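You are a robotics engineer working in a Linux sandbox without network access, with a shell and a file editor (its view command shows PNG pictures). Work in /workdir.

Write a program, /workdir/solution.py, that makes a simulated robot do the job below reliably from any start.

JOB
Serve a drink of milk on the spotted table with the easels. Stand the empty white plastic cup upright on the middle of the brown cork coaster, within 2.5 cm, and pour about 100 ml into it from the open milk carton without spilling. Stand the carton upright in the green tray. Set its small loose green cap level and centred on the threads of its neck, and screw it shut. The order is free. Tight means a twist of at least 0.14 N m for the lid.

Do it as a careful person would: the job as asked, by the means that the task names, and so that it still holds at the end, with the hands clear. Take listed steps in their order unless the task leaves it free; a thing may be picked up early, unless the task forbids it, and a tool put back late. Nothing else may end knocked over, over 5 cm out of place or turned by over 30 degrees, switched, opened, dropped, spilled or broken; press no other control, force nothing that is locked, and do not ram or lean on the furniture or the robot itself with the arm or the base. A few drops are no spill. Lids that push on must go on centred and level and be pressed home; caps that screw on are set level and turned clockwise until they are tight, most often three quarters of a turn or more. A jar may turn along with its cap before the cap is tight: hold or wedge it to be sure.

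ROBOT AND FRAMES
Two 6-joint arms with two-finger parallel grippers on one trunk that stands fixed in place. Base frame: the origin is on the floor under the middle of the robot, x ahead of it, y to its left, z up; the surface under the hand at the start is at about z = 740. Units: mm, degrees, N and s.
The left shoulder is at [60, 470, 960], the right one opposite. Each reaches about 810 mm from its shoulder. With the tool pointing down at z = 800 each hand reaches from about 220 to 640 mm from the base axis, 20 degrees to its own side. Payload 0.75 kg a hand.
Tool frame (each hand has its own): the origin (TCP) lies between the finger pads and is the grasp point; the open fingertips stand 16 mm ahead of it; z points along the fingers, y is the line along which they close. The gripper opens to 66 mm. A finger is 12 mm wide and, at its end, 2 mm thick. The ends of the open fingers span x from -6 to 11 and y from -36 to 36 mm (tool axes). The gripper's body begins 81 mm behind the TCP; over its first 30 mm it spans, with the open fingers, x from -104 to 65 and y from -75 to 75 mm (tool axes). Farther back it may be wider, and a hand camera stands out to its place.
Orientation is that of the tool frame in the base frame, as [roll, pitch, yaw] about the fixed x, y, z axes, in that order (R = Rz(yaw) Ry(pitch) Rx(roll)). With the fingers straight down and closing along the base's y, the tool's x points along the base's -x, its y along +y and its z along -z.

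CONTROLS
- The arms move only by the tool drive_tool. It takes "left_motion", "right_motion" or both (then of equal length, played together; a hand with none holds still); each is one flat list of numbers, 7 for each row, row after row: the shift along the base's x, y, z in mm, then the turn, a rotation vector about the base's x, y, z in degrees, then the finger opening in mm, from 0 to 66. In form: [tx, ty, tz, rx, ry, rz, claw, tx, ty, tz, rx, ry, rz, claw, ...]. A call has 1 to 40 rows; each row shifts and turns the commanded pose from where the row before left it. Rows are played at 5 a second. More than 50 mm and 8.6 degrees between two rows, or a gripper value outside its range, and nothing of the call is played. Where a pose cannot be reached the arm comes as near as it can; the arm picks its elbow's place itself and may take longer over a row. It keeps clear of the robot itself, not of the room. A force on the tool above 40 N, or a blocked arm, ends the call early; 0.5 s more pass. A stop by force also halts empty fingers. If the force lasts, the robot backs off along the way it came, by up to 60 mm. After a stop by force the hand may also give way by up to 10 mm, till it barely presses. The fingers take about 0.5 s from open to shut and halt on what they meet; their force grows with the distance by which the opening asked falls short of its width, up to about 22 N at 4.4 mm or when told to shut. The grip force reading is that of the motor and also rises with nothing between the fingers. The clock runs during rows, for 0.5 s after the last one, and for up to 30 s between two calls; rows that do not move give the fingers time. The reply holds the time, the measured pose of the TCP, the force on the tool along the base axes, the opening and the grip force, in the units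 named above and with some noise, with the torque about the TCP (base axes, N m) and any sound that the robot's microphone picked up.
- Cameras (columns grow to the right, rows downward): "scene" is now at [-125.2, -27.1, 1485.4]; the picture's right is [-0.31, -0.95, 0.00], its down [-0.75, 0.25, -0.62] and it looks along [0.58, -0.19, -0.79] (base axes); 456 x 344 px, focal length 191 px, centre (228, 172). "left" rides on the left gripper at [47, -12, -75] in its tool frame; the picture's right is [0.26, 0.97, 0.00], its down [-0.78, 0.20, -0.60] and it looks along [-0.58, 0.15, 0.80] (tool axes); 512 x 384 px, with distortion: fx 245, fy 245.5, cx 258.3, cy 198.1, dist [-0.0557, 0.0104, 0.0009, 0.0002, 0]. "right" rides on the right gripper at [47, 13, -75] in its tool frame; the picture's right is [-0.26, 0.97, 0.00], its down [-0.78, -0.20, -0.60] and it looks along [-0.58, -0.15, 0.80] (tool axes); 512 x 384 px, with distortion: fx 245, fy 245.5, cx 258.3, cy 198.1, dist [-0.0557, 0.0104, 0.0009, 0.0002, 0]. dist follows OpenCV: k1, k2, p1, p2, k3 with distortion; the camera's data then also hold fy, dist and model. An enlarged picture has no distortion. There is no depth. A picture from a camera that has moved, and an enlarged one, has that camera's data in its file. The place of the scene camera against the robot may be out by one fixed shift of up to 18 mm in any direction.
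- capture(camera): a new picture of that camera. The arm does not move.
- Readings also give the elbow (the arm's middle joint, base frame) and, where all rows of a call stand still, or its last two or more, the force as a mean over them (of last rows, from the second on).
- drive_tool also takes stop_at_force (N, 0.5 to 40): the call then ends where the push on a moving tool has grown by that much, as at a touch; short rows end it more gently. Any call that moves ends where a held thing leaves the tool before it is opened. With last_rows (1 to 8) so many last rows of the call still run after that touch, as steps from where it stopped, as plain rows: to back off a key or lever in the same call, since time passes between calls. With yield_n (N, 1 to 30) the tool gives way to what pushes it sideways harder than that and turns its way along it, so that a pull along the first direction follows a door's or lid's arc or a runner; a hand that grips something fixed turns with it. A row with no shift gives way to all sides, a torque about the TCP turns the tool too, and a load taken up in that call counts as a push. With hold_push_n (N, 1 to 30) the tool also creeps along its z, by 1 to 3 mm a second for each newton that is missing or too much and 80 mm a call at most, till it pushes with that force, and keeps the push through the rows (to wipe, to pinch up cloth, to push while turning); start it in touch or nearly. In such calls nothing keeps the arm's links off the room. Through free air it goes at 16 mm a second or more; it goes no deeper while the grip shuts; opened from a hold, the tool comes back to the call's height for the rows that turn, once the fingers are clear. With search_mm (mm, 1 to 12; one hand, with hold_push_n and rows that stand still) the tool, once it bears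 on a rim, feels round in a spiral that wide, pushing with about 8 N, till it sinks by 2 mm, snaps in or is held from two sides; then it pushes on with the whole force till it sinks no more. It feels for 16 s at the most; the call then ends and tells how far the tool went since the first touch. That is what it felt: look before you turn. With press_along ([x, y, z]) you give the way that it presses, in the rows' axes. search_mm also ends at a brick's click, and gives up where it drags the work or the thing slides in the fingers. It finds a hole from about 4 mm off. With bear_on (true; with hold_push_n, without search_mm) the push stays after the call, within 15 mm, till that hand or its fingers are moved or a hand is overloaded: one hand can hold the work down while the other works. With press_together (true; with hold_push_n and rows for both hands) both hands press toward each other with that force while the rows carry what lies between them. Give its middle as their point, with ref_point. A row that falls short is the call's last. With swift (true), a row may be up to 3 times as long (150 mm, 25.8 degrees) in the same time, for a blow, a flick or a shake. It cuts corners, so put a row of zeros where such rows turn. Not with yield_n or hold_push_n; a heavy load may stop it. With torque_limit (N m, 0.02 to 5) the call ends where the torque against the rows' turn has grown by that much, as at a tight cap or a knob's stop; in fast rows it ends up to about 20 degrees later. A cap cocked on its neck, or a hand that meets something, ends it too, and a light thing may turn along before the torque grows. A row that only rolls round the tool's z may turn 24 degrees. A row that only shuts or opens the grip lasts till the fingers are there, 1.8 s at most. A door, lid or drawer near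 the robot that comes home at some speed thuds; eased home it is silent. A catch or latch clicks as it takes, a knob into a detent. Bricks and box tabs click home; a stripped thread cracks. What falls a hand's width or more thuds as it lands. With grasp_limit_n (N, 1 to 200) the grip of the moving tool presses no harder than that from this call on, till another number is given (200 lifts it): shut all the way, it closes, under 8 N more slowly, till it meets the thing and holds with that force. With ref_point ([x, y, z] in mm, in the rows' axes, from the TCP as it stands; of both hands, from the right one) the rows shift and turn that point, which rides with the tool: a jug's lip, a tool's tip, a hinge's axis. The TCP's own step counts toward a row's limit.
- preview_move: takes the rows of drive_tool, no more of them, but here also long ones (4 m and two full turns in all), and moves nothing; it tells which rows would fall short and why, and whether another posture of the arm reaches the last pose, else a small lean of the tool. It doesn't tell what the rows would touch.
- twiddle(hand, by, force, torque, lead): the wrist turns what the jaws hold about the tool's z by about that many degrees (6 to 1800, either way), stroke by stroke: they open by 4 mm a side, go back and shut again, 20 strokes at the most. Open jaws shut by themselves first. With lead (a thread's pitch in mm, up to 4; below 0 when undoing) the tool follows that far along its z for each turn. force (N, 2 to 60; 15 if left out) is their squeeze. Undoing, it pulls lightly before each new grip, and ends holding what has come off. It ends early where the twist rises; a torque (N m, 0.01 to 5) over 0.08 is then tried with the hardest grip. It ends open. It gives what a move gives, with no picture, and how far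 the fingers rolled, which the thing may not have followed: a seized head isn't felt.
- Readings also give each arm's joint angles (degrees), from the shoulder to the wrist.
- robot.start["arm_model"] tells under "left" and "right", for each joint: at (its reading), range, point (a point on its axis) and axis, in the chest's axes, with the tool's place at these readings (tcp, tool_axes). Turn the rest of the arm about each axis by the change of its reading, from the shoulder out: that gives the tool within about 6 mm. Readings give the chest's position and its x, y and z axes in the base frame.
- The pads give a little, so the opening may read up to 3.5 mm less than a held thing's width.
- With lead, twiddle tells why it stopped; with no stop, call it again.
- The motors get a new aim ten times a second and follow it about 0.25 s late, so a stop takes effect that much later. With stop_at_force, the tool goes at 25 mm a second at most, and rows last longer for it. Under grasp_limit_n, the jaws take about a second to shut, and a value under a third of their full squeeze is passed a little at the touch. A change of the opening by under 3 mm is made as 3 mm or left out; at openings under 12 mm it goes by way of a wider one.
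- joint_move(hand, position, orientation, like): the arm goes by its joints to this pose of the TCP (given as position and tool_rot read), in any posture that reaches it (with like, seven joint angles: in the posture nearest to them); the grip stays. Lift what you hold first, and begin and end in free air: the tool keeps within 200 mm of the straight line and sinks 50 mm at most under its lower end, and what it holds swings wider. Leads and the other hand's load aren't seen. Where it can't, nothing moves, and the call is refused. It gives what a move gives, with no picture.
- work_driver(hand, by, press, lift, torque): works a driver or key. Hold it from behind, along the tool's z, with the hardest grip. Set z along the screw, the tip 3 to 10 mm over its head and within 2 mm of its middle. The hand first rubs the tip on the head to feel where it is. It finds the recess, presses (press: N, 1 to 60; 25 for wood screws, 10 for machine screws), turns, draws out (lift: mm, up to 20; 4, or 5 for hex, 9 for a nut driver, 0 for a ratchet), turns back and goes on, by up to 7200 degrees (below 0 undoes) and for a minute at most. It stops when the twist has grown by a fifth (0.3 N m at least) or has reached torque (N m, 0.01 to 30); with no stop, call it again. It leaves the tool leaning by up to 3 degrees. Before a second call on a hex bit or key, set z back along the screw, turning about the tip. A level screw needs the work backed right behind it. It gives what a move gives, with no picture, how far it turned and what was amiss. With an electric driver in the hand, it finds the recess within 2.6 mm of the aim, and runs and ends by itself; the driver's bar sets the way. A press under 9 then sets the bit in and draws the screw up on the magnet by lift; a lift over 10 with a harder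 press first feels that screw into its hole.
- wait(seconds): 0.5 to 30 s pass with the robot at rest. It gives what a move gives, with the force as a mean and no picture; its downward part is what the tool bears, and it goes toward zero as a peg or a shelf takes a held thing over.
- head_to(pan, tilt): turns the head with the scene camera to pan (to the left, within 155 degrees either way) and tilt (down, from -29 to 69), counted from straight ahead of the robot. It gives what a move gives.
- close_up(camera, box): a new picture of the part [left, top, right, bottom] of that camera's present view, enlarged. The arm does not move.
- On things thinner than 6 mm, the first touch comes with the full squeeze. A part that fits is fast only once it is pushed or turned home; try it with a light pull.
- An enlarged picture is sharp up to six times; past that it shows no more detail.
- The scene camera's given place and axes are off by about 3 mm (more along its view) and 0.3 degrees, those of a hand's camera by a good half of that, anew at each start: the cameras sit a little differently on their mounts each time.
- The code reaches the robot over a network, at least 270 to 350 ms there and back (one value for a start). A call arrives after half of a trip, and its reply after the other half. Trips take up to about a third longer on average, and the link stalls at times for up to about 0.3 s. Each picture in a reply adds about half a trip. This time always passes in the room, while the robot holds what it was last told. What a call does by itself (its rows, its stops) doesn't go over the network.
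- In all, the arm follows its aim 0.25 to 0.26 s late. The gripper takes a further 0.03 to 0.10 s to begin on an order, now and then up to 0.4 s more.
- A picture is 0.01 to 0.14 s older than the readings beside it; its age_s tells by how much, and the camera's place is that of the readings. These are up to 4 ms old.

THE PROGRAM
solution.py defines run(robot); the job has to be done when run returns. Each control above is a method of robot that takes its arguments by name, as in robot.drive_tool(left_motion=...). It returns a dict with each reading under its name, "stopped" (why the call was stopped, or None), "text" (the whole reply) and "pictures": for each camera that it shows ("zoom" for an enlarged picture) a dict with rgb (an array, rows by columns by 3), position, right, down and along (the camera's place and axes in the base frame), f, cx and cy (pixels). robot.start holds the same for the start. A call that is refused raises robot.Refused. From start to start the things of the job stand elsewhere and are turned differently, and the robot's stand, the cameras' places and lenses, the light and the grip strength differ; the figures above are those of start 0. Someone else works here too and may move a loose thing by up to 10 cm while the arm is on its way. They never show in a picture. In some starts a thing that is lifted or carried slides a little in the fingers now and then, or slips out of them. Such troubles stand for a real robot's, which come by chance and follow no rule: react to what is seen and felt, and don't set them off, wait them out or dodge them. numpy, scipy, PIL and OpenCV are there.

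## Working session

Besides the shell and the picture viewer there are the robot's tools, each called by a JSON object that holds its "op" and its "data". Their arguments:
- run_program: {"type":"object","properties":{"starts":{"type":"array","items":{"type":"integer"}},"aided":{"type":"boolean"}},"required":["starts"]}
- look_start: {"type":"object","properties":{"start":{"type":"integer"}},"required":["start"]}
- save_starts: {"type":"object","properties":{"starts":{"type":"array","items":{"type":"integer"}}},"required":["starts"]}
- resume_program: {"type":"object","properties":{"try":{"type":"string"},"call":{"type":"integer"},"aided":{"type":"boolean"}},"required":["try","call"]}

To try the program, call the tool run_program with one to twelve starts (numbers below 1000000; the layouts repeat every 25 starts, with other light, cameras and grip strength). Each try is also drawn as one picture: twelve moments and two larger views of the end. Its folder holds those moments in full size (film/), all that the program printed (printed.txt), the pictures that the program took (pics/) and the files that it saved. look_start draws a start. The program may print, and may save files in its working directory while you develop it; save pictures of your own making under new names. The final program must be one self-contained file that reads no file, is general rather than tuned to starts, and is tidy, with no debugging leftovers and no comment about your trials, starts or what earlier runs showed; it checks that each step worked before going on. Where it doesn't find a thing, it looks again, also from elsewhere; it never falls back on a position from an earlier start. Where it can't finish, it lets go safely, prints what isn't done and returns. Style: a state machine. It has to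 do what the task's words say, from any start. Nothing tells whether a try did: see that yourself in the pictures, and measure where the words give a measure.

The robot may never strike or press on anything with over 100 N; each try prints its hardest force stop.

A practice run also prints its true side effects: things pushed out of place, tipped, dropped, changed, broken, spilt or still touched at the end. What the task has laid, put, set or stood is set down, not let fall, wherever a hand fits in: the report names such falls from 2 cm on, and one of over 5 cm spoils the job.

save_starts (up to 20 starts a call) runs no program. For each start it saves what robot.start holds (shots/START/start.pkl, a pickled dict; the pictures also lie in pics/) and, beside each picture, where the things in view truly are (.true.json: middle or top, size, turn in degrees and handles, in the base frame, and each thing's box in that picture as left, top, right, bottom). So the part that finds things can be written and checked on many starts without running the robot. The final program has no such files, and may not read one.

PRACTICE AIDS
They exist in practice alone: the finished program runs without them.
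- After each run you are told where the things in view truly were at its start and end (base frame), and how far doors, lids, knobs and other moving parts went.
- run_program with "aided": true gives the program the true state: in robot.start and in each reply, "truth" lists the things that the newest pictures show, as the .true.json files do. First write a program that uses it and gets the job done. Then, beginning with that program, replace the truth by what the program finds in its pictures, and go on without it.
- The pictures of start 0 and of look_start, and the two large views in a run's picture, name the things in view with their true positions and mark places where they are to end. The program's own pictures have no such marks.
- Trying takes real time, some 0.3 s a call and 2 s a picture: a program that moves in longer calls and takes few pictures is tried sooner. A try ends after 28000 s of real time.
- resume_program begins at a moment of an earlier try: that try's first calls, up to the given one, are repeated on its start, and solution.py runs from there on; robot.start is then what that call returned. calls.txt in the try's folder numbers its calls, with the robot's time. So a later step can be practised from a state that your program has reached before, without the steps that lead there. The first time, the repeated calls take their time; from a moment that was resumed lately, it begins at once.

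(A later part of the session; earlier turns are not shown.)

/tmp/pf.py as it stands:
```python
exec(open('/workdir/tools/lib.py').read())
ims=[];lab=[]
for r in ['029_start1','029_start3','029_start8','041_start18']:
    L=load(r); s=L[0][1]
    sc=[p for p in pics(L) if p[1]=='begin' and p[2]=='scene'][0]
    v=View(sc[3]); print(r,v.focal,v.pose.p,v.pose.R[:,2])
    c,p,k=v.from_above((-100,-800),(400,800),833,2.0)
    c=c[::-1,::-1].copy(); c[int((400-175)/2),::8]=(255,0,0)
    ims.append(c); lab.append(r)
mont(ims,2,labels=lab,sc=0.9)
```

```bash
cd /workdir && ls runs | tail -15 && cat tools/lib.py tools/pf.py tools/jl.py && cat src/30_arm.py
```

```text
052_start1013
053_start1013
054_start1013
055_start2000
055_start2002
055_start2003
055_start2005
055_start2007
055_start2009
055_start2010
055_start2011
055_start2013
055_start2015
055_start2022
055_start2023
import glob,pickle,sys,time,json
for _f in sorted(glob.glob('/workdir/src/[0-8]*.py')): exec(compile(open(_f).read(),_f,'exec'))
np.set_printoptions(precision=2,suppress=True,linewidth=200)
def rundir(run): return sorted(glob.glob(f"/workdir/runs/{run}*"))[0]
def load(run): return pickle.load(open(rundir(run)+'/log.pkl','rb'))
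def pics(L):
    out=[]
    for i,e in enumerate(L):
        if e[0]=='start':
            for c,p in e[1]['pictures'].items(): out.append((i,'start',c,p,e[1]))
        elif e[0]!='cmd':
            for c,p in e[3].get('pictures',{}).items(): out.append((i,e[1],c if c!='zoom' else 'zoom_'+e[2]['camera'],p,e[4] or e[3]))
    return out
def mont(ims,cols,name='a',sc=1.0,labels=None):
    ims=[cv2.resize(np.clip(i,0,255).astype('u1')[...,::-1] if i.ndim==3 else cv2.cvtColor(np.clip(i,0,255).astype('u1'),cv2.COLOR_GRAY2BGR),None,fx=sc,fy=sc,interpolation=cv2.INTER_AREA if sc<1 else cv2.INTER_CUBIC) for i in ims]
    h=max(i.shape[0] for i in ims);w=max(i.shape[1] for i in ims); rows=(len(ims)+cols-1)//cols
    M=np.zeros((rows*h,cols*w,3),np.uint8)
    for k,i in enumerate(ims):
        i=i.copy()
        if labels: cv2.putText(i,str(labels[k]),(3,14),0,0.5,(0,0,255),1)
        M[k//cols*h:k//cols*h+i.shape[0],k%cols*w:k%cols*w+i.shape[1]]=i
    cv2.imwrite(f'/workdir/view/{name}.png',M)
exec(open('/workdir/tools/lib.py').read())
# pf.py run cols i j k.. : the scene zooms of the pour steps (counted from the end if negative)
def pour_views(run):
    L=load(run); sc=[e for e in L if e[0]=='cmd' and e[1]=='scene']; out=[]; z=None
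    for e in L[1:]:
        if e[0]=='close_up': z=e[3]['pictures']['zoom']
        elif e[0]=='cmd' and e[1]=='pour': out.append((z,e[2],e[3]))
    return out,Pose(*sc[0][3])
if __name__=='__main__' and len(sys.argv)>3:
    V,sc=pour_views(sys.argv[1]); idx=[int(a) for a in sys.argv[3:]]
    mont([V[i][0]['rgb'] for i in idx],int(sys.argv[2]),labels=[f'{i} t{Pose(*V[i][2][:2]).tilt:.1f} ml {V[i][2][3]:.0f}' for i in idx],sc=0.8)
import re,glob,sys,numpy as np
for f in sorted(glob.glob(f'/workdir/runs/{sys.argv[1]}*_start*/debug.txt')):
    rows=[];d=None
    for l in open(f):
        m=re.search(r'cup sh ([\d.]+) d \[(.*?)\]',l)
        if m: d=np.hypot(*map(float,m.group(2).split()))
        m=re.search(r'TILT (\S+) (\S+) ml (\S+) ?(S?)',l)
        if m: rows.append((float(m.group(1)),float(m.group(3)),d,m.group(4)))
    i=next((k for k,r in enumerate(rows) if r[3]),0)
    print(f.split('/')[3][9:],'onset',rows[i][0],'end',max(r[0] for r in rows),' '.join((f'{r[1]:.0f}' if r[1] else '.')+("" if r[3] else "'")+(f'*{r[2]:.1f}' if r[2]>0.35 else '') for r in rows[i:]))

# ---------------------------------------------------------------- arms

class Chain:
    """Kinematics of one arm: waist, shoulder, elbow, forearm roll, wrist pitch, wrist roll."""

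    def __init__(self, model, chest):
        points = np.array(model["point"], float)
        self.shoulder = points[1] + chest
        self.sense = np.sign(model["axis"][0][2])
        self.upper = length(points[3] - points[1])
        self.fore = length(points[5] - points[3])
        self.hand = length(model["tcp"] - points[5])
        upper = (points[3] - points[1]) @ about_z(self.sense * model["at"][0])
        self.crook = np.degrees(np.arctan2(upper[0], upper[2])) - model["at"][1]
        self.low, self.high = np.delete(np.array(model["range"], float), 2, 0).T

    def frames(self, q):
        """Elbow, wrist and tool pose."""
        waist = about_z(self.sense * q[0])
        elbow = self.shoulder + self.upper * waist @ about_y(q[1] + self.crook)[:, 2]
        fore = waist @ about_y(q[1] + q[2])
        wrist = elbow + self.fore * fore[:, 2]
        R = fore @ about_z(self.sense * q[3]) @ about_y(q[4]) @ about_z(self.sense * q[5])
        return elbow, wrist, Pose(wrist + self.hand * R[:, 2], R)

    def tool(self, q):
        return self.frames(q)[2]

    def postures(self, pose):
        """The elbow-up joint angles for a tool pose, with the wrist either way round."""
        wrist = pose.p - self.hand * pose.R[:, 2] - self.shoulder
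        span = length(wrist)
        if not abs(self.upper - self.fore) < span < self.upper + self.fore:
            return []
        lean = np.degrees(np.arctan2(length(wrist[:2]), wrist[2]))
        upper = lean - np.degrees(np.arccos((self.upper ** 2 + span ** 2 - self.fore ** 2) / (2 * self.upper * span)))
        fore = lean + np.degrees(np.arccos((self.fore ** 2 + span ** 2 - self.upper ** 2) / (2 * self.fore * span)))
        waist = heading_of(wrist)
        M = (about_z(waist) @ about_y(fore)).T @ pose.R
        pitch = np.degrees(np.arccos(np.clip(M[2, 2], -1, 1)))
        roll, spin = heading_of(M[:, 2]), heading_of((-M[2, 0], M[2, 1]))
        arm = [self.sense * waist, upper - self.crook, fore - upper + self.crook]
        return [np.array(arm + [wrap(self.sense * (roll + flip)), sign * pitch, wrap(self.sense * (spin + flip))])
                for flip, sign in ((0, 1), (180, -1))]

    def solve(self, pose, near):
        options = [near + wrap(q - near) for q in self.postures(pose)]
        return min(options, key=lambda q: np.abs(q - near).sum()) if options else None


class Arm:
    """One arm, moved in true table coordinates.

    `error` holds what the readings lack (six joint offsets and a shift of the base), and is
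    filtered from the cloth as the hand's camera sees it. `slack` and `PLAY` describe how far
    each soft joint trails its command, so that commands can lead by as much.
    """

    PLAY = np.array([0.2, 1.05, 0.5, 0.2, 0.25, 0.2])
    MARGIN = np.array([5.0, 5.0, 40.0, 5.0, 5.0, 5.0])
    FINGER = np.array([[3, 2, 11, 5], [2, 5, 0, 9], [0, 9, -18, 15], [-12, 14, -42, 17], [12, 14, -42, 17]], float)
    BODY = np.array([[x, y, -88, 22] for x in (-10, 10) for y in (-57, -28, 0, 28, 57)]
                    + [[52, -10, -84, 15], [52, 10, -84, 15], [35, 0, -98, 16], [-48, 0, -122, 18], [-72, 0, -116, 26],
                       [-91, 0, -112, 26], [0, 0, -128, 40], [0, 0, -165, 42], [0, 0, -200, 45]], float)

    def __init__(self, robot, side):
        self.robot, self.side = robot, side
        self.chain = Chain(robot.start["arm_model"][side], np.array(robot.start["chest position"], float))
        self.error = np.zeros(9)
        self.spread = np.diag(np.array([1.1, 0.5, 0.6, 2.2, 1.6, 2.5, 15.0, 15.0, 3.0]) ** 2)
        self.slack = self.unloaded_slack = self.lead = np.zeros(6)
        self.read(robot.start)
        self.command = self.read_pose
        view = View(robot.start["pictures"][side])
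        self.mount = self.given_mount = self.read_pose.inverse() @ view.pose
        fingers, share = FINGERS.fit(Pose(), [view.placed(self.mount)], (3, 3, 3, 0, 0, 0), (5, 3, 2, 1, 1))
        if share > 0.4:
            self.mount = self.mount.shifted(-fingers.p)
        self.sighted_at = None
        self.claw, self.strength, self.leniency = 66.0, 12.4, 1.0
        self.load = self.exit = None
        self.held_back = False

    def read(self, reply):
        side = self.side
        self.read_pose = Pose(reply[side + "_position"],
                              Rotation.from_euler("xyz", reply[side + "_tool_rot"], degrees=True).as_matrix())
        coarse = np.delete(np.array(reply[side + "_joint angles"], float), 2)
        fine = self.chain.solve(self.read_pose, coarse)
        self.read_q = coarse if fine is None else np.clip(fine, coarse - 0.06, coarse + 0.06)
        self.opening = reply[side + "_opening"]
        self.twist = -np.dot(reply[side + "_ft_torque"], self.read_pose.R[:, 2])
        self.time = reply["t"]

    @property
    def q(self):
        return self.read_q + self.error[:6]

    @property
    def pose(self):
        return self.tool(self.q)

    @property
    def carried(self):
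        return self.pose @ self.load.hold.inverse()

    @property
    def slide(self):
        """How far the load has slid down in the fingers."""
        return self.load.hold.p[2] - self.load.grasp.tool.p[2]

    @property
    def slipping(self):
        return self.slide > self.leniency * self.load.grasp.give

    @property
    def holds(self):
        return self.load is not None and self.load.grasp.holds(self.opening)

    def learn(self, pose):
        """Takes the load to lie at this pose, unless that differs by no more than a fit's noise."""
        if length(self.carried.gap(pose)) > 1.8:
            self.load = self.load._replace(hold=pose.inverse() @ self.pose)

    def tool(self, q):
        return self.chain.tool(q).shifted(self.error[6:])

    def sag(self, q):
        """By how much the command has to lead each joint against the arm's weight."""
        elbow, _, tool = self.chain.frames(q)
        outward = about_z(self.chain.sense * q[0])[:, 0]
        return self.slack + [0, -0.0028 * (tool.p - self.chain.shoulder) @ outward, -0.0012 * (tool.p - elbow) @ outward, 0, 0, 0]

    def balls(self, q, opening):
        """The arm as balls (x, y, z, radius): the fingers' come first."""
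        elbow, wrist, tool = self.chain.frames(q)
        hand = np.r_[self.FINGER + (0, opening / 2, 0, 0), (self.FINGER + (0, opening / 2, 0, 0)) * (1, -1, 1, 1), self.BODY]
        parts = np.linspace(0, 0.85, 6)[:, None]
        links = np.r_[elbow + parts * (wrist - elbow), elbow + parts[1:4] * (self.chain.shoulder - elbow)]
        return np.c_[np.r_[tool.apply(hand[:, :3]), links] + self.error[6:], np.r_[hand[:, 3], [40.0] * len(links)]]

    def hulls(self):
        """The fingers, the hand's parts and the links as they stand, each as the corners of a convex body."""
        balls = self.balls(self.q, self.opening)
        corners = balls[:, None, :3] + balls[:, None, 3:] * np.r_[np.eye(3), -np.eye(3)]
        return [part.reshape(-1, 3) for part in np.split(corners, (5, 10, 23, 26, 29, 35))]

    def ease(self, path):
        """How many degrees the postures stay from the joints' limits and from a straight wrist."""
        path = np.atleast_2d(path)
        return min((path - self.chain.low - self.MARGIN).min(), (self.chain.high - 5 - path).min(), abs(path[:, 4]).min() - 8)

    def burden(self, q):
        """The shoulder's torque in N m with the carton in the hand."""
        elbow, wrist, tool = self.chain.frames(q)
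        reaches = (np.array([elbow, wrist, tool.p]) - self.chain.shoulder) @ about_z(self.chain.sense * q[0])[:, 0]
        return reaches @ (8.5, 8.5, 10.0) / 1000

    def reserve(self, path, lifted=True):
        """How easily the arm takes the carton along a path, on the scale of `Room.merit`.

        The shoulder raises only so much, and a stretched arm that draws in takes its own friction for a blow.
        """
        merits = [np.inf]
        for a, b in zip(path, path[1:]):
            rising, folding = b[1] < a[1] - 0.1, b[2] > a[2] + 0.1
            merits.append(2 * (a[2] - (56 if rising and folding else 46)))
            if rising and lifted:
                merits.append(4 + 20 * (self.strength - self.burden(a)))
        return min(merits)

    def postures(self, pose):
        return [q for q in self.chain.postures(pose.shifted(-self.error[6:])) if self.ease(q) > 0]

    def line(self, q, *poses, step=12.0):
        """Joint path from q along straight lines through the poses; None if the arm can't follow."""
        path = [q]
        for goal in poses:
            start = self.tool(path[-1])
            gap = start.gap(goal)
            count = int(max(length(gap[:3]) / step, length(gap[3:]) / (step / 3))) + 1
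            for part in np.arange(1, count + 1) / count:
                q = self.chain.solve(start.towards(goal, part).shifted(-self.error[6:]), path[-1])
                if q is None or self.ease(q) < -3 or np.abs(q - path[-1]).max() > 1.6 * step:
                    return None
                path.append(q)
        return path

    # ---- sight

    def view(self, picture):
        """A hand picture, placed by the corrected readings."""
        view = View(picture)
        fresh = self.chain.solve(view.pose @ self.given_mount.inverse(), self.read_q)
        if fresh is not None and np.abs(fresh - self.read_q).max() < 1.0:
            self.read_q = fresh
        return view.placed(self.pose @ self.mount)

    def sight(self, picture, cloth):
        """Corrects the readings by the cloth in a picture of the hand's camera; tells whether it could."""
        located = cloth.locate([self.view(picture)], *((6.0, 50.0) if self.sighted_at is None else (2.5, 30.0)))
        return located is not None and self.correct(*located)

    def correct(self, camera, spread):
        """Takes in the camera's true pose, unless it is far from what the readings allow."""
        known = self.spread
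        if self.sighted_at is not None:
            moved = min(1.0, 0.15 + np.abs(self.read_q - self.sighted_at).max() / 25)
            known = known + np.diag((moved * np.array([0.2, 0.15, 0.15, 0.1, 0.15, 0.1, 0.8, 0.8, 0.8])) ** 2)
        before, H = self.error, np.zeros((6, 9))
        for _ in range(3):
            seen = self.pose @ self.mount
            H[:3, 6:] = np.eye(3)
            for i in range(6):
                H[:, i] = seen.gap(self.tool(self.q + 0.1 * np.eye(6)[i]) @ self.mount) / 0.1
            weight = np.linalg.inv(H @ known @ H.T + spread + np.diag([0.03] * 3 + [0.003] * 3))
            miss = seen.gap(camera) + H @ (self.error - before)
            self.error = before + known @ H.T @ weight @ miss
        if miss @ weight @ miss > 60:
            self.error = before
            return False
        self.spread = known - known @ H.T @ weight @ H @ known
        self.sighted_at = self.read_q
        return True

    def align(self, shift):
        """Corrects the readings by a shift that a known thing shows."""
        self.error = self.error + np.r_[np.zeros(6), shift]
        self.spread[6:, 6:] += np.outer(shift, shift)

    # ---- motion

    def play_rows(self, rows, **options):
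        reply = self.robot.drive_tool(**{self.side + "_motion": [float(x) for row in rows for x in row]}, **options)
        return self.take_reply(reply)

    def take_reply(self, reply):
        """After a stop, the robot's own aim is where the tool stands."""
        self.read(reply)
        self.held_back = "out of reach" in reply["text"]
        if reply["stopped"]:
            self.command, self.lead = self.read_pose, np.zeros(6)
            raise Stopped(reply["stopped"])

    def drive(self, joints, sharp=6.0, free=True):
        """Plays one row for each set of true joint angles, leading each joint through its friction.

        In free air the lead is dropped at the end, lest the joints creep on, and what they fall short by is learned.
        """
        aims, last, lead = [], self.q, self.lead
        for q in joints:
            lead = np.clip(lead + sharp * (q - last), -self.PLAY, self.PLAY)
            aims.append(q - self.error[:6] + self.sag(q) + lead)
            last = q
        aims += [aims[-1]] * 2 + [aims[-1] - lead] * free
        poses = [self.command] + [self.chain.tool(aim) for aim in aims]
        rows = []
        for a, b in zip(poses, poses[1:]):
            step = a.gap(b)
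            count = int(max(length(step[:3]) / 48, length(step[3:]) / 8.4)) + 1
            rows += [[*step / count, self.claw]] * count
        for first in range(0, len(rows), 40):
            self.play_rows(rows[first:first + 40])
        self.command, self.lead = poses[-1], lead * (not free)
        if self.held_back:
            self.command, self.lead = self.chain.tool(self.read_q + self.sag(self.q)), np.zeros(6)
        if free and np.abs(last - self.q).max() > 6:
            raise Trouble("the arm has not got to where it was sent")
        if free and not self.held_back:
            short = (last - self.q) * (np.abs(lead) > 0.9 * self.PLAY)
            self.slack = np.clip(self.slack + short - 0.5 * np.clip(short, -0.5, 0.5), -3, 3)
            self.unloaded_slack = self.unloaded_slack if self.load else self.slack

    def jump(self, q):
        """Goes by the joints to a posture in free air."""
        aim = q - self.error[:6] + self.sag(q)
        pose = self.chain.tool(aim)
        self.take_reply(self.robot.joint_move(
            hand=self.side, position=pose.p.tolist(), like=np.insert(aim, 2, 0.0).tolist(),
            orientation=Rotation.from_matrix(pose.R).as_euler("xyz", degrees=True).tolist()))
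        self.command, self.lead = pose, np.zeros(6)

    def follow(self, path, speed=1.0, free=True):
        """Follows a joint path, starting and ending gently. Speed 1 is about 150 mm/s."""
        path = np.array([self.q, *path[1:]])
        poses = [self.tool(q) for q in path]
        gaps = np.array([a.gap(b) for a, b in zip(poses, poses[1:])])
        cost = np.max([length(gaps[:, :3]) / 30, length(gaps[:, 3:]) / 6, np.abs(np.diff(path, axis=0)).max(1) / 9], 0)
        along = np.r_[0, np.cumsum(cost / speed + 1e-6)]
        legs = np.linspace(0, along[-1], int(along[-1] / 30) + 2)
        for start, end in zip(legs, legs[1:]):
            count = int(end - start + min(5, 3 * np.sqrt(end - start))) + 1
            pace = np.minimum(np.minimum(np.arange(count), np.arange(count)[::-1]) + 1, 5)
            times = start + (end - start) * np.cumsum(pace) / pace.sum()
            self.drive(np.transpose([np.interp(times, along, joint) for joint in path.T]), free=free)

    def go(self, *poses, speed=1.0, within=None, free=True):
        """Takes the tool along straight lines through the poses."""
        path = self.line(self.q, *poses)
        if path is None:
            raise Trouble("the arm can't follow that way")
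        self.follow(path, speed, free)
        if within:
            self.settle(poses[-1], within)

    def settle(self, goal, within, tries=6):
        """Nudges the joints through their friction until the tool stands at the goal."""
        for attempt in range(tries):
            gap = self.pose.gap(goal)
            q = self.chain.solve(goal.shifted(-self.error[6:]), self.q)
            if q is None or self.held_back or max(length(gap[:3]), length(gap[3:])) < within * (1 + 0.1 * attempt):
                return
            self.drive([np.where(np.abs(q - self.q) > (0.06, 0.06, 0.08, 0.15, 0.15, 0.4), q, self.q)], sharp=1e3)

    def relax(self):
        """Takes the command back to where the tool stands, so that it neither bears nor presses."""
        self.lead, self.slack = np.zeros(6), self.unloaded_slack
        self.drive([self.q], free=False)

    def lower(self, distance, beyond):
        """Goes down until the hand or its load bears on something; tells whether it does."""
        start = self.pose
        for depth in distance + beyond * np.arange(1, 4):
            self.go(start.shifted(-depth * UP), speed=0.25, free=False)
            if depth - (start.p[2] - self.pose.p[2]) > 0.6 * beyond:
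                return True
        return False

    def roll(self, angle):
        """Turns the tool about its own axis, and nothing else."""
        count = int(abs(angle) / 8) + 1
        step = self.command.R[:, 2] * angle / count
        self.play_rows([[0, 0, 0, *step, self.claw]] * count + [[0] * 6 + [self.claw]] * 2)
        self.command = self.command.turned(count * step)

    def grip(self, opening, force=200):
        self.claw = opening
        self.play_rows([[0] * 6 + [opening]] * 3, grasp_limit_n=force)
```

```bash
cd /workdir && python tools/jl.py 055; cat runs/055_start2010/printed.txt | tail -40; grep -n "STATE\|state\|^>>" runs/055_start2010/debug.txt | head -80
```

```text
2000 onset 93.4 end 97.6 . . . . 3 5 8 11 6 19 27 30 35 44 49 54 54' 58 62 68 73 76 80 82 85 88 93 97 102 102 101 102
2002 onset 93.8 end 98.0 . .' . . . 5 6 7 4 8 18 24 29 34 40 48 52 54 59 63 66 74 80 85 89 90 94 97 101' 93' 93' 94
2003 onset 95.0 end 100.1 . . . . . .' . . . . . . . . 27 38 43 47 50 53 56 60' 54 66 72 75 78 81 85' 89 90 91 93 97 99' 94 94 94
2005 onset 93.8 end 98.45 . . . . 5 6 12 13 15 23 23*0.7 28*0.4 30*0.4 34 40*0.5 40 43 49*0.4 56 61 62 68 73 75 76 82 85 89 93' 94' 97' 101' 99 99 99
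2007 onset 92.6 end 96.95 . . .' . . . . . 23 15 24 30 35 40 36 38' 42 56 62 53 59 76 76 79 85 88 91 94 97' 98 95' 95' 95'
2009 onset 94.2 end 98.25 . . . . . .' . . . 37 . .*0.8 .*0.4 35*0.4 52 47 52 56 61 66 70 74 78 81' 86 89 94 99 95' 95' 95'
2010 onset 94.2 end 97.95 . .' .' . . .' . . . . .' 15 18*0.4 22*1.4 30 29 35*0.4 40 43 46 49 52 56 59' 62 67 74 74' 75' 75' 74' 75' 74' 75' 73 75 74 74 74 73 74 73 73 73 73 73 73 73 73 73 73 73 73 73 73 73 73 73 73 73 73 73 74 75 73 73 73 73 73 73 73 73 73 73 73 73 73 73 73 73 73 73 73 73 73 73 73 73 73 73 73 73 73 73 73 73 73 73 73 73 73 73 73 73 73 73 73 73 73 73 73 73 73 73 73 73 73 73 73 73 73 73 73 73 73 76 73 78 79 81 84 82 86 90 93 97' 98' 95 97 97
2011 onset 94.2 end 98.25 . . . . . . . . . . . 29 32 40 62 67' 55 69 73 76 80 82 85 88 90 94 97 99 95 94 94
2013 onset 92.6 end 96.5 . .' . .*0.8 . 3' 3' 4 14 13 18 23 32 40 49 53 56 62 66 64 75' 80 86' 90 93 97 103 95 95 95
2015 onset 77.0 end 96.95 . . .' . .' .' . .' .' .' .' .' .' .' .' .' .' .' .' .' .' .' .' .' .' .' .' . . . . . . . . . . . . . . . . . . . . 62 79 80 86 89 95 98 .' 89' 94 103 91' 91' 97 108 103 103 101
2022 onset 92.6 end 99.95 . .' .' .' .' .' .' .' .' 50 . .*0.6 . .*0.4 .*0.8 .' .' .' . . 34 34 43 45' 43' 45 46 47 49 53 59 63 64 67 69 63 74 78 80 84 86 90 90 102 99' 99 99'
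2023 onset 93.4 end 97.0 . . . 9*2.1 17 20'*0.4 23 28*1.1 30 37*0.7 40*0.5 46*0.4 53*0.4 55 59 63' 69 70 74*1.5 79 84 89 91' 94 99 93 94 93
pour: the carton did not come up with the hand
pour: the cup has left its place
pour h170 s75 m8
survey: the carton can't be found
survey: the carton can't be found
survey: the carton can't be found
survey: the carton can't be found
survey: the carton can't be found
Not done: the carton is not in the tray; the cap is not screwed on
calls 801 t 1170.2 cpu 132
```

```bash
cd /workdir && cat exp/dev.py; ls runs/055_start2010 | head -70
```

```text
import pickle as _pickle, time as _time, traceback as _tb, io as _io, base64 as _b64, zlib as _z, sys as _sys
np.set_printoptions(precision=1,suppress=True,linewidth=220)
NAMES=dict(carton='long life milk carton',cup='plastic cup',coaster='cork coaster back',tray='finished work tray',cap='lid')
_dbg=None; _R=None; RESUME=None
def D(*a):
    if _dbg: print(f'[{_R.n} {_R.last["t"]:.0f}]',*a,file=_dbg,flush=True)
class Logged:
    def __init__(s,robot):
        s._r=robot; s.start=robot.start; s.Refused=robot.Refused; s.log=[('start',robot.start)]; s.last=robot.start; s.n=0; s.tag=''; s.truth={}
        s._truth(robot.start)
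    def _truth(s,r):
        for t in r.get('truth',[]):
            o=s.truth.get(t['name']); s.truth[t['name']]=t
            if o and t.get('centre') and t['name'] in NAMES.values() and length(np.array(o['centre'])-t['centre'])>4:
                held=[NAMES[a.load.grasp.kind.name] for a in s.job.arms if a.load] if hasattr(s,'job') else []
                if t['name'] not in held: D('   TRUTH MOVED',t['name'],o['centre'],'->',t['centre'],t['yaw'],t.get('tilt'))
    def __getattr__(s,name):
        if name=='job': raise AttributeError
        def call(**k):
            r=getattr(s._r,name)(**k); s.n+=1; s._truth(r)
            if 'left_position' in r: s.last=r
            s.log.append((name,s.tag,k,r,None if 'left_position' in r else {a:b for a,b in s.last.items() if a!='pictures'}))
            if r.get('stopped'): D('   STOP',r['stopped'])
            if 'out of reach' in r.get('text','') and name!='preview_move': D('   TROUBLE-SHORT',[l for l in r['text'].splitlines() if 'out of reach' in l][0][55:])
            for key in r:
                if 'sound' in key or 'heard' in key: D('   SOUND',key,r[key])
            return r
        return call
    def save(s): _pickle.dump(s.log,open('log.pkl','wb'))
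def _globals():
    G={id(v):k for k,v in globals().items() if isinstance(v,(type,Shape))}
    for k in ('TOP_GRASPS','SIDE_GRASPS','EMPTY_CUP_GRASPS','FULL_CUP_GRASPS','CAP_GRASPS'):
        for i,g in enumerate(globals()[k]): G[id(g)]=f'{k}[{i}]'
    return G
def checkpoint(robot,name,obj):
    G=_globals()
    class P(_pickle.Pickler):
        def persistent_id(s,o): return 'ROBOT' if o is robot else G.get(id(o))
    P(open(f'cp_{robot.n}_{name}.pkl','wb')).dump((robot.n,name,obj))
def restore(robot):
    class U(_pickle.Unpickler):
        def persistent_load(s,k): return robot if k=='ROBOT' else eval(k)
    robot.n,name,obj=U(_io.BytesIO(_z.decompress(_b64.b64decode(RESUME)))).load(); return name,obj
def tr(kind):
    t=_R.truth.get(NAMES[kind.name]); return t and (t['centre'],t['yaw'],t.get('tilt'))
def _patch():
    import functools
    def wrap_(cls,name,after=None,before=None):
        f=getattr(cls,name)
        @functools.wraps(f)
        def g(*a,**k):
            b=before and before(*a,**k); r=f(*a,**k)
            if after: after(r,b,*a,**k)
            return r
        setattr(cls,name,g)
    G=_globals()
    def st(name):
        def before(job):
            _R.tag=name; D('==',name,'cpu',round(_time.process_time()))
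            if name not in('begin','choose'): checkpoint(_R,name,job)
        wrap_(Job,name,None,before)
    STATES='begin survey recover stage_carton store_carton set_carton take_cup set_cup take_carton pour stand_carton take_cap seat_cap screw_cap let_go wind_up'.split()
    for n in STATES: st(n)
    def fit(r,b,sh,pose,views,*a,**k):
        c=_sys._getframe(2).f_code.co_name
        if c in('search','__init__','<listcomp>') or c=='aim' and len(a)>1 and len(a[1])==3: return
        if c=='watch_cup': return D(f'  cup sh {r[1]:.2f} d',pose.gap(r[0])[:2],tr(CUP))
        if c=='g': c='held'
        if c=='refit': c=_sys._getframe(3).f_code.co_name
        if c in('check_load','check_carton'):
            c=c[6:10]+_R.tag[:3]
            if _R.tag=='pour' and _sys._getframe(2).f_code.co_name=='refit': return
        _R.log.append(('cmd','fit',G.get(id(sh)),(_R.n,c,pose.p,pose.R,r[0].p,r[0].R,[(v.pose.p,v.pose.R) for v in views],r[1],k.get('hiders',()))))
        kind=sh if isinstance(sh,Kind) else CARTON
        D('  fit',G.get(id(sh)),c,f'sh {r[1]:.2f} d',pose.gap(r[0]),'mid',r[0].apply([0,0,(NECK_TOP if kind is CARTON else 2*kind.half[2])/2]),round(r[0].yaw),round(r[0].tilt),'true',tr(kind))
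    wrap_(Shape,'fit',fit)
    wrap_(Kind,'search',lambda r,b,k,*a,**kw:D('  search',k.name,r and (r[0].p,round(r[1],2))))
    wrap_(Arm,'sight',lambda r,b,arm,*a:D('  sight',arm.side,r,b.gap(arm.pose)),lambda arm,*a:arm.pose)
    wrap_(Arm,'go',lambda r,b,arm,*p,**k:D('  go',arm.side[0],p[-1].p,'gap',arm.pose.gap(p[-1]),'calls',_R.n-b,'open',arm.opening,'F',np.array(_R.last[arm.side+'_ft_force'])),lambda *a,**k:_R.n)
    wrap_(Arm,'grip',lambda r,b,arm,*a:D('  grip',arm.side[0],a,arm.opening,_R.last[arm.side+'_grip_force'],'moved',b.gap(arm.pose)[:3]),lambda arm,*a:arm.pose)
    wrap_(Arm,'roll',lambda r,b,arm,a,**k:D('  roll',round(a),'q5',round(arm.read_q[5]),'twist',round(arm.twist,2),'open',arm.opening,arm.pose.p,tr(CAP),tr(CARTON)))
    wrap_(Arm,'relax',lambda r,b,arm:D('  relax',b.gap(arm.pose)),lambda arm:arm.pose)
    wrap_(Arm,'jump',lambda r,b,arm,q:D('  jump',arm.side[0],b,'->',q),lambda arm,q:arm.q)
    wrap_(Hands,'take',None,lambda j,p:D('  pick',p.arm.side,G.get(id(p.grasp)),'yaw',round(p.pose.yaw),'merit',round(p.merit),p.at))
    wrap_(Hands,'carry',None,lambda j,arm,c:D('  carry merit',round(c.merit),'SLIDE'*len(c.slide),[p.p for p in c.slide+c.poses],'q',arm.q,'burden',round(arm.burden(arm.q),1)))
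    wrap_(Shape,'refit',lambda r,b,sh,pose,*a:_R.tag=='pour' and D(f'  refit {r[1]:.2f}',pose.local(r[0].apply(192*UP))-192*UP))
    wrap_(Arm,'learn',lambda r,b,arm,p:b is not arm.load and D('  LEARN',(arm.load.hold.inverse()@b.hold).apply([0,0,0])*0+b.hold.p-arm.load.hold.p,b.hold.gap(arm.load.hold)[3:]),lambda arm,p:arm.load)
    wrap_(Arm,'align',lambda r,b,arm,s:D('  ALIGN',s))
    wrap_(Hands,'check_hold',lambda r,b,j,arm:D('  LOAD',arm.load.grasp.kind.name,'slide',round(arm.slide,1),'SLID'*bool(arm.slide>0.6*arm.load.grasp.give),'tilt',round(arm.carried.tilt),arm.carried.apply([0,0,(NECK_TOP if arm.load.grasp.kind is CARTON else 2*arm.load.grasp.kind.half[2])/2]),tr(arm.load.grasp.kind)))
    wrap_(Hands,'set_down',lambda r,b,j,arm,g:D('  set',arm.carried.p-g.p,tr(arm.load.grasp.kind)))
    wrap_(Job,'fill',lambda r,b,j,p:print(f'pour h{p.heading} s{p.side} m{p.merit:.0f}'),lambda j,p:D('  pour',p))
    def tilt(r,b,j,p,t,**k):
        c=j.right.carried; _R.log.append(('cmd','pour',_R.last['t'],(c.p,c.R,j.at[CUP].p,r))); D('  TILT',round(t,2),round(c.tilt,1),'ml',round(r,1),'S'*(j.streamed_at==j.right.time))
    wrap_(Job,'tilt_to',tilt)
    wrap_(Hands,'aim',lambda r,b,j,arm,g,p:g in SIDE_GRASPS and D('  aimed',p.local(r.p)))
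    wrap_(Job,'measure_cap',lambda r,b,j:D('  MISS',r,'hold',j.left.load.hold.inverse().p))
    wrap_(Room,'put_easel',lambda r,b,room,*a:(D('  easel',np.array(a)),_R.log.append(('cmd','scene',None,(_R.job.scene.pose.p,_R.job.scene.pose.R)))))
    def tinit(self,*a): Exception.__init__(self,*a); D('!! TROUBLE',*a)
    Trouble.__init__=tinit
    wrap_(Job,'recover',None,None)
    def guard(name):
        f=getattr(Job,name)
        @functools.wraps(f)
        def g(*a,**k):
            try: return f(*a,**k)
            except (Trouble,_R.Refused): raise
            except Exception: D('!! TROUBLE BUG',_tb.format_exc()); raise
        setattr(Job,name,g)
    for n in STATES+['choose']: guard(n)
    wrap_(Eyes,'in_sight',lambda r,b,j,k:r<0.95 and D('  in_sight',k.name,round(r,2)))
def main(robot):
    if RESUME:
        name,job=restore(robot); robot.job=job; job.begin,b=getattr(job,name),job.begin; job.work()
    else: robot.job=Job(robot); robot.job.work()
def run(robot):
    global _dbg,_R
    _R=robot=Logged(robot); _dbg=open('debug.txt','w'); _patch()
    try: main(robot)
    finally: robot.save(); print('calls',robot.n,'t',robot.last['t'],'cpu',round(_time.process_time()))
calls.txt
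cp_109_take_carton.pkl
cp_127_pour.pkl
cp_13_stage_carton.pkl
cp_26_set_carton.pkl
cp_288_set_carton.pkl
cp_298_let_go.pkl
cp_301_survey.pkl
cp_313_take_carton.pkl
cp_332_pour.pkl
cp_35_let_go.pkl
cp_38_survey.pkl
cp_44_take_cup.pkl
cp_54_set_cup.pkl
cp_63_let_go.pkl
cp_66_survey.pkl
cp_684_take_cap.pkl
cp_694_stand_carton.pkl
cp_703_set_carton.pkl
cp_713_let_go.pkl
cp_716_survey.pkl
cp_729_recover.pkl
cp_72_take_carton.pkl
cp_735_survey.pkl
cp_743_recover.pkl
cp_749_survey.pkl
cp_757_recover.pkl
cp_763_survey.pkl
cp_771_recover.pkl
cp_777_survey.pkl
cp_785_recover.pkl
cp_791_wind_up.pkl
cp_88_pour.pkl
cp_97_recover.pkl
cp_99_survey.pkl
debug.txt
film
film.png
log.pkl
pics
printed.txt
solution.py
```

```bash
cd /workdir && awk -F'[][ ]' '$2>=270 && $2<=345' runs/055_start2010/debug.txt | grep -v "refit\|  go \|sight" | cut -c1-200 | head -70; awk -F'[][ ]' '$2>=676 && $2<=730' runs/055_start2010/debug.txt | grep -v "refit" | cut -c1-190 | head -90
```

```text
[270 442]   fit CARTON_BODY loadpou sh 0.38 d [-0.6  0.7 -0.3 -0.1  0.1  0.3] mid [461.5 -86.6 897.1] 126 97 true None
[270 442]   fit CARTON g sh 0.55 d [ 0.2  0.6 -1.5 -0.4  0.1  0.5] mid [462.5 -86.9 896.1] 127 97 true None
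[270 442]   fit CARTON g sh 0.51 d [-3.8 -3.4 -2.4 -0.3  0.1  0.4] mid [463.  -87.  895.8] 127 97 true None
[270 442]   fit CARTON g sh 0.59 d [ 5.   5.1 -0.5 -0.4  0.2  0.4] mid [461.9 -86.9 896.5] 127 97 true None
[270 442]   fit CARTON g sh 0.28 d [ 2.5  3.4  0.4 -0.2 -0.   0.1] mid [474.3 -75.4 899.2] 126 97 true None
[270 442]   fit CARTON g sh 0.16 d [ 3.9  3.4  1.   0.   0.1 -0. ] mid [455.  -92.3 896.4] 126 97 true None
[270 442]   fit CARTON g sh 0.28 d [-2.3 -1.1 -1.  -0.2 -0.1  0.1] mid [474.8 -75.4 898.6] 126 97 true None
[270 442]   TILT 97.2 97.2 ml 48.9 S
[272 445]   cup sh 0.88 d [-0.1 -0.1] None
[273 445]   fit CARTON_BODY loadpou sh 0.39 d [-0.5  0.7 -0.2 -0.1  0.1  0.3] mid [463.2 -87.1 898.7] 126 98 true None
[273 445]   fit CARTON g sh 0.52 d [ 0.7  0.6 -1.2 -0.3  0.1  0.4] mid [464.6 -87.3 897.9] 126 97 true None
[273 445]   fit CARTON g sh 0.51 d [-3.4 -3.3 -2.2 -0.3  0.1  0.4] mid [465.  -87.4 897.6] 126 97 true None
[273 445]   fit CARTON g sh 0.16 d [-0.7 -0.8 -0.1  0.   0.   0. ] mid [457.4 -92.6 897.6] 125 98 true None
[273 445]   fit CARTON g sh 0.25 d [-1.9 -0.7 -1.  -0.1 -0.   0.1] mid [471.5 -79.9 899.4] 126 98 true None
[273 445]   fit CARTON g sh 0.16 d [ 4.2  3.6  1.2 -0.   0.1 -0. ] mid [456.9 -92.6 898. ] 125 98 true None
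[273 445]   fit CARTON g sh 0.29 d [-2.2 -1.1 -0.8 -0.2 -0.1  0.1] mid [476.5 -75.8 900.6] 126 98 true None
[273 445]   TILT 97.35 97.7 ml 52.1 S
[275 448]   cup sh 0.91 d [ 0. -0.] None
[276 448]   fit CARTON_BODY loadpou sh 0.36 d [-0.5  0.6 -0.2 -0.1  0.1  0.3] mid [461.1 -85.4 898.2] 126 97 true None
[276 448]   fit CARTON g sh 0.61 d [ 0.2  0.6 -1.5 -0.4  0.2  0.5] mid [462.1 -85.8 897.3] 126 97 true None
[276 448]   TILT 97.5 97.6 ml 56.5 S
[278 451]   cup sh 0.84 d [0. 0.] None
[279 451]   fit CARTON_BODY loadpou sh 0.38 d [-0.5  0.6 -0.2 -0.1  0.1  0.3] mid [462.2 -86.1 899.3] 126 98 true None
[279 451]   fit CARTON g sh 0.58 d [ 0.2  0.5 -1.3 -0.4  0.1  0.5] mid [463.1 -86.6 898.6] 126 97 true None
[279 451]   fit CARTON g sh 0.56 d [-4.  -3.4 -2.3 -0.4  0.1  0.4] mid [463.5 -86.7 898.3] 126 98 true None
[279 451]   fit CARTON g sh 0.16 d [-0.8 -1.  -0.1 -0.   0.   0. ] mid [456.3 -91.9 898.3] 126 98 true None
[279 451]   fit CARTON g sh 0.27 d [ 2.5  2.9  0.4 -0.2 -0.   0.1] mid [474.9 -75.3 901.6] 126 98 true None
[279 451]   fit CARTON g sh 0.16 d [ 4.1  3.4  1.3 -0.   0.1 -0. ] mid [455.9 -91.9 898.8] 126 98 true None
[279 451]   fit CARTON g sh 0.25 d [-2.4 -1.6 -0.9 -0.2 -0.   0.1] mid [475.3 -75.4 901.2] 126 98 true None
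[279 451]   TILT 97.65 97.9 ml 58.8 
[281 454]   cup sh 0.83 d [0.1 0.1] None
[282 454]   fit CARTON_BODY loadpou sh 0.40 d [-0.5  0.7 -0.2 -0.1  0.1  0.3] mid [463.8 -86.1 899.6] 125 98 true None
[282 454]   fit CARTON g sh 0.53 d [ 0.4  0.5 -1.2 -0.4  0.1  0.4] mid [464.9 -86.5 898.8] 126 98 true None
[282 454]   fit CARTON g sh 0.53 d [-3.7 -3.4 -2.2 -0.3  0.1  0.4] mid [465.3 -86.6 898.6] 126 98 true None
[282 454]   fit CARTON g sh 0.16 d [-0.7 -1.  -0.  -0.   0.   0. ] mid [458.  -91.8 898.5] 125 98 true None
[282 454]   fit CARTON g sh 0.28 d [ 2.3  3.   0.5 -0.2 -0.   0.1] mid [476.3 -75.3 902. ] 125 98 true None
[282 454]   fit CARTON g sh 0.16 d [ 4.2  3.4  1.4 -0.   0.1 -0. ] mid [457.6 -91.8 899. ] 125 98 true None
[282 454]   fit CARTON g sh 0.29 d [-2.7 -1.4 -0.9 -0.2 -0.   0.1] mid [476.7 -75.3 901.6] 125 98 true None
[282 454]   TILT 97.8 98.3 ml 62.2 S
[284 457]   cup sh 0.83 d [-0.1  0. ] None
[285 457]   fit CARTON_BODY loadpou sh 0.40 d [-0.5  0.7 -0.2 -0.2  0.1  0.3] mid [462.8 -86.8 901.7] 126 98 true None
[285 457]   fit CARTON g sh 0.56 d [ 0.5  0.8 -1.5 -0.3  0.1  0.5] mid [464.1 -86.9 900.7] 126 98 true None
[285 457]   fit CARTON g sh 0.56 d [-3.6 -3.1 -2.5 -0.3  0.1  0.5] mid [464.4 -87.  900.4] 126 98 true None
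[285 457]   fit CARTON g sh 0.16 d [-0.6 -0.5 -0.2  0.   0.  -0. ] mid [457.1 -92.  900.4] 125 98 true None
[285 457]   fit CARTON g sh 0.25 d [ 2.3  2.7  0.4 -0.2  0.   0.1] mid [475.3 -76.2 904.2] 126 98 true None
[285 457]   fit CARTON g sh 0.17 d [ 4.3  3.9  1.2  0.   0.1 -0.1] mid [456.6 -92.  900.9] 125 98 true None
[285 457]   fit CARTON g sh 0.25 d [-2.5 -1.8 -0.9 -0.2 -0.   0.1] mid [475.8 -76.2 903.8] 126 98 true None
[285 457]   TILT 97.95 98.5 ml 66.8 S
[287 460]   cup sh 0.70 d [6.5 8.1] None
[287 460] !! TROUBLE the cup has left its place
[288 466] == set_carton cpu 73
[288 466]   carry merit 11  [array([469.1, -92. , 905.4]), array([410.7,  15.5, 894.4]), array([352.4, 122.9, 883.4])] q [  26.9   44.9   66.  -123.5  -72.9   -3.8] burden 12.2
[290 473]   fit CARTON_BODY loadset sh 0.39 d [-0.  -0.1 -0.1 -0.   0.1  0.2] mid [461.5 -88.7 902.9] 143 66 true None
[291 473]   fit CARTON g sh 0.90 d [ 1.4  0.7 -1.4 -0.2  0.1  0.4] mid [463.3 -88.1 901.8] 144 66 true None
[291 473]   LOAD carton slide 1.4  tilt 66 [461.3 -88.4 902.9] None
[293 482]   fit CARTON_BODY loadset sh 0.35 d [-0.1  3.1  0.   0.2 -0.  -0. ] mid [354.8 137.  892.9] 90 1 true None
[293 482]   LEARN [ 2.7  0.1 -0. ] [-0.   0.2 -0. ]
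[294 482]   fit CARTON g sh 0.89 d [-2.  -0.9 -8.5  0.3  0.1 -0.2] mid [352.8 135.6 884.4] 89 1 true None
[294 482]   LEARN [-0.   0.  -9.8] [-0.  0.  0.]
[294 482]   LOAD carton slide 11.2 SLID tilt 1 [354.7 137.1 883.1] None
[295 482]   fit TRAY confirm sh 0.77 d [ 3.7 -0.  -0.   0.  -0.  -0.1] mid [338.4 132.1 752.5] 0 0 true None
[298 490]   relax [-0.1  0.1  0.2 -0.  -0.2  0.1]
[298 490]   set [ 1.2  0.6 -0.4] None
[298 490] == let_go cpu 79
[299 492]   relax [ 0.  -0.1 -0.  -0.1  0.   0.1]
[300 493]   grip r (66,) 66.0 0.1 moved [-0.3  0.1  0.2]
[301 497] == survey cpu 79
[303 503]   jump r [ 46.7  31.5  91.8 -75.3 -16.4  52.9] -> [ 40.2  13.8  99.1 -51.5  17.1  29.6]
[306 511]   fit CARTON confirm sh 0.87 d [-2.6  3.2  0.   0.  -0.   0.4] mid [351.4 136.  845.8] 90 0 true None
[307 511]   fit CUP confirm sh 0.09 d [-2.6 -1.6 -0.   0.  -0.   0.4] mid [ 376.2 -158.3  785.5] -29 0 true None
[676 918]   cup sh 0.74 d [-0.2 -0. ] None
[677 918]   fit CARTON_BODY loadpou sh 0.40 d [ 0.   0.1 -0.   0.   0.   0. ] mid [ 491.3 -153.4  871.3] 81 84 true None
[677 918]   fit CARTON g sh 0.78 d [ 0.7  0.3 -0.3 -0.3 -0.   0.3] mid [ 491.9 -153.6  870.8] 81 84 true None
[677 918]   TILT 83.85 84.0 ml 95.3 S
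[678 921]   go r [ 485.3 -165.9  876. ] gap [ 0.6 -1.4 -0.7 -0.3  0.2 -0.3] calls 1 open 60.2 F [-3.5 -0.5 -5.6]
[679 921]   cup sh 0.70 d [ 0.1 -0. ] None
[680 921]   fit CARTON_BODY loadpou sh 0.41 d [-0. -0. -0. -0. -0. -0.] mid [ 486.9 -152.1  873. ] 81 87 true None
[680 921]   fit CARTON g sh 0.83 d [ 1.1  0.4 -0.5 -0.3 -0.   0.3] mid [ 487.9 -152.2  872.5] 82 87 true None
[680 921]   TILT 86.85 86.9 ml 96.7 S
[681 924]   go r [ 484.9 -165.8  880.8] gap [ 0.1 -0.5  2.2  0.3 -0.1  0.2] calls 1 open 60.2 F [ 2.2  1.4 -8.4]
[682 924]   cup sh 0.70 d [-0.  0.] None
[683 924]   fit CARTON_BODY loadpou sh 0.41 d [ 0.   0.1 -0.   0.   0.   0. ] mid [ 487.8 -153.   875.8] 80 90 true None
[683 924]   fit CARTON g sh 0.86 d [ 1.3  0.5 -1.  -0.3  0.   0.3] mid [ 489.  -153.1  874.8] 80 90 true None
[683 924]   TILT 89.85 89.9 ml 96.7 S
[684 929]   go r [ 481.1 -165.4  895.3] gap [-1.3  0.4 -0.8 -0.1  0.2 -0.1] calls 1 open 60.2 F [ 8.5  4.3 -6.2]
[684 929] == take_cap cpu 103
[685 929]   fit CAP confirm sh 1.00 d [-0.1  0.   0.   0.  -0.  -0.2] mid [295.8 262.5 745.5] 0 0 true None
[685 929]   pick left CAP_GRASPS[0] yaw 80 merit 25 [ 38.7  21.6 129.1  -0.   29.2 119.1]
[687 934]   sight left True [ 3.6 -0.4  1.3 -0.2 -0.1  0.4]
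[688 934]   fit CAP confirm sh 1.00 d [-0.  -0.  -0.   0.  -0.   0.2] mid [295.8 262.5 745.5] 1 0 true None
[690 939]   sight left True [ 0.4  0.9 -0.1 -0.  -0.   0.2]
[690 939]   fit CAP aim sh 0.98 d [-0.1 -0.1 -0.   0.   0.  -0. ] mid [295.6 262.4 745.5] 80 0 true None
[691 942]   go l [295.6 262.4 773.5] gap [ 0.6 -0.1  0.5 -0.1 -0.1 -0. ] calls 1 open 43.9 F [-3.9  1.6 -3.2]
[692 942]   sight left True [ 0.8  0.   0.1 -0.1 -0.1  0. ]
[692 942]   fit CAP aim sh 1.00 d [-0. -0. -0.  0.  0. -0.] mid [295.6 262.4 745.5] 80 0 true None
[693 946]   go l [295.6 262.4 757.5] gap [ 0.9  0.3  0.4  0.1 -0.  -0.2] calls 1 open 43.9 F [-3.2  2.7 -2.4]
[694 948]   grip l (0, 19) 26.2 18.4 moved [1.  0.2 0.5]
[694 948] == stand_carton cpu 104
[694 948]   carry merit 22  [array([295.6, 262.4, 779.6]), array([307. , 297.6, 906.1]), array([ 318.5,  332.7, 1032.6])] q [ 39.1  21.5 129.3  -0.3  29.2 119.9] burden 7.2
[696 952]   go l [295.6 262.4 779.6] gap [ 1.4 -1.4  2.4 -0.2 -0.2 -0.1] calls 2 open 26.2 F [-0.6 -0.3 -3.3]
[697 952]   sight left True [-0.  -0.3 -0.2 -0.1 -0.   0.1]
[697 952]   fit CAP g sh 0.90 d [-0.2 -0.1 -3.3  0.  -0.  -0. ] mid [294.  263.4 761.7] 81 0 true None
[697 952]   LEARN [-0.1  0.1 -3.3] [ 0.  0. -0.]
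[697 952]   LOAD cap slide 3.4 SLID tilt 0 [294.  263.4 761.7] None
[698 958]   go l [ 318.5  332.7 1035.9] gap [-0.5 -0.6 -4.6  0.2  0.8 -0.4] calls 1 open 26.2 F [ 2.6 -1.1  3.2]
[699 958]   sight left True [-2.5 -4.4 -0.4 -0.2  0.4 -0.7]
[699 958]   fit CAP g sh 0.90 d [ 0.8  0.3 -6.1 -0.   0.  -0. ] mid [ 317.3  329.2 1018.6] 15 1 true None
[699 958]   LEARN [ 0.8  0.1 -6.1] [ 0. -0. -0.]
[699 958]   LOAD cap slide 9.5 SLID tilt 1 [ 317.3  329.2 1018.6] None
[700 958]   fit TRAY confirm sh 0.39 d [-2.2 -5.1 -0.  -0.   0.  -0.2] mid [336.3 127.7 752.5] 0 0 true None
[702 958]   search tray (array([313.1, 127.2, 740. ]), np.float64(0.9))
[703 958]   fit TRAY confirm sh 0.71 d [ 2.7 -0.  -0.  -0.   0.   0. ] mid [315.8 127.2 752.5] 0 0 true None
[703 958] == set_carton cpu 107
[703 958]   carry merit 25  [array([ 482.4, -165.8,  928.9]), array([368.5, -34.7, 939. ]), array([254.7,  96.4, 949. ])] q [ 26.3  24.9 115.2 -53.7 -35.5 -40.8] burden 10.0
[704 966]   go r [ 482.4 -165.8  928.9] gap [ 0.8  0.7  2.1  0.2 -0.4 -0.2] calls 1 open 60.2 F [ 0.2  1.1 -9.6]
[705 966]   fit CARTON_BODY loadset sh 0.39 d [-0.1 -0.2 -0.1 -0.  -0.  -0.1] mid [ 483.2 -153.8  924.2] 86 66 true None
[706 966]   fit CARTON g sh 0.76 d [ 0.   0.1 -0.4 -0.3  0.   0.3] mid [ 483.2 -154.   924. ] 87 66 true None
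[706 966]   LOAD carton slide 4.0  tilt 66 [ 483.3 -153.8  924.4] None
[707 974]   go r [254.7  96.4 949. ] gap [ 1.2 -1.2 -5.5 -0.6 -0.2 -0.3] calls 1 open 60.2 F [ 1.1  0.8 -2.7]
[708 974]   fit CARTON_BODY loadset sh 0.34 d [ 0.1  2.5  0.   0.8  0.  -0. ] mid [254.3 111.8 955.3] 90 1 true None
[708 974]   LEARN [ 1.1 -0.1 -0.2] [-0.   0.8 -0. ]
[709 974]   fit CARTON g sh 0.95 d [-2.7  0.1 -7.6 -0.2  0.   0.3] mid [251.7 112.2 947.7] 91 1 true None
[709 974]   LEARN [-0.  -0.  -9.2] [0. 0. 0.]
[709 974]   LOAD carton slide 13.4 SLID tilt 1 [254.3 112.  946.1] None
[709 974]   in_sight tray 0.37
[710 974]   fit TRAY confirm sh 0.40 d [-1.6 -0.1 -0.   0.  -0.  -0.1] mid [314.2 127.1 752.5] 0 0 true None
[711 980]   go r [254.6  95.3 863.4] gap [-0.4  1.6 -0.1  0.1  0.1 -0.1] calls 1 open 60.2 F [-1.9 -4.7 -2. ]
[712 982]   go r [255.   93.6 849.4] gap [-1.4 -0.9 -4.1 -0.3 -0.   0.4] calls 1 open 60.2 F [-3.7 -7.5  5. ]
[713 984]   relax [-0.2  0.2  0.   0.   0.  -0. ]
[713 984]   set [ 1.8 -0.1 -0.8] None
[713 984] == let_go cpu 107
[714 985]   relax [0. 0. 0. 0. 0. 0.]
[715 987]   grip r (66,) 66.0 0.0 moved [-0.3 -0.1 -0.2]
[716 990]   go r [256.1  33.  869.6] gap [ 0.3  0.6  2.9  0.1 -0.4  0.1] calls 1 open 66.0 F [ 1.   1.1 -2.4]
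[716 990] == survey cpu 107
[718 996]   jump r [ 51.3  23.7 108.8 -56.5 -16.7  36.6] -> [ 31.4   6.6 109.7 -39.7  17.7  19.6]
[721 1004]   fit CARTON confirm sh 0.57 d [-0.1  0.8  0.  -0.  -0.   3.1] mid [256.7 109.6 845.8] 93 0 true None
[723 1004]   search carton (array([259.8, 110.5, 740. ]), np.float64(0.55))
[724 1004]   fit CARTON confirm sh 0.53 d [-3.1 -0.9 -0.   0.  -0.  -0.2] mid [256.7 109.6 845.7] 93 0 true None
[726 1012]   sight right True [ 1.4  4.9 -1.  -0.4 -0.1 -0. ]
[726 1012]   search carton None
[728 1017]   sight right True [-0.1  0.4 -0.5 -0.2 -0.1 -0. ]
[728 1017]   search carton (array([254.4,  31.6, 740. ]), np.float64(0.16))
[728 1017]   fit CARTON confirm sh 0.14 d [-0.7 -0.2  0.   0.  -0.  -0.9] mid [253.7  31.4 841.8] 85 0 true None
[729 1024] !! TROUBLE the carton can't be found
[729 1024] == recover cpu 112
[730 1026]   carry merit 25  [array([ 315.6,  329.1, 1039. ]), array([ 304.5,  327.8, 1040.5]), array([ 293.5,  326.6, 1042. ])] q [ 26.1 -12.6 108.2   0.1  84.2  40.9] burden 5.3
```

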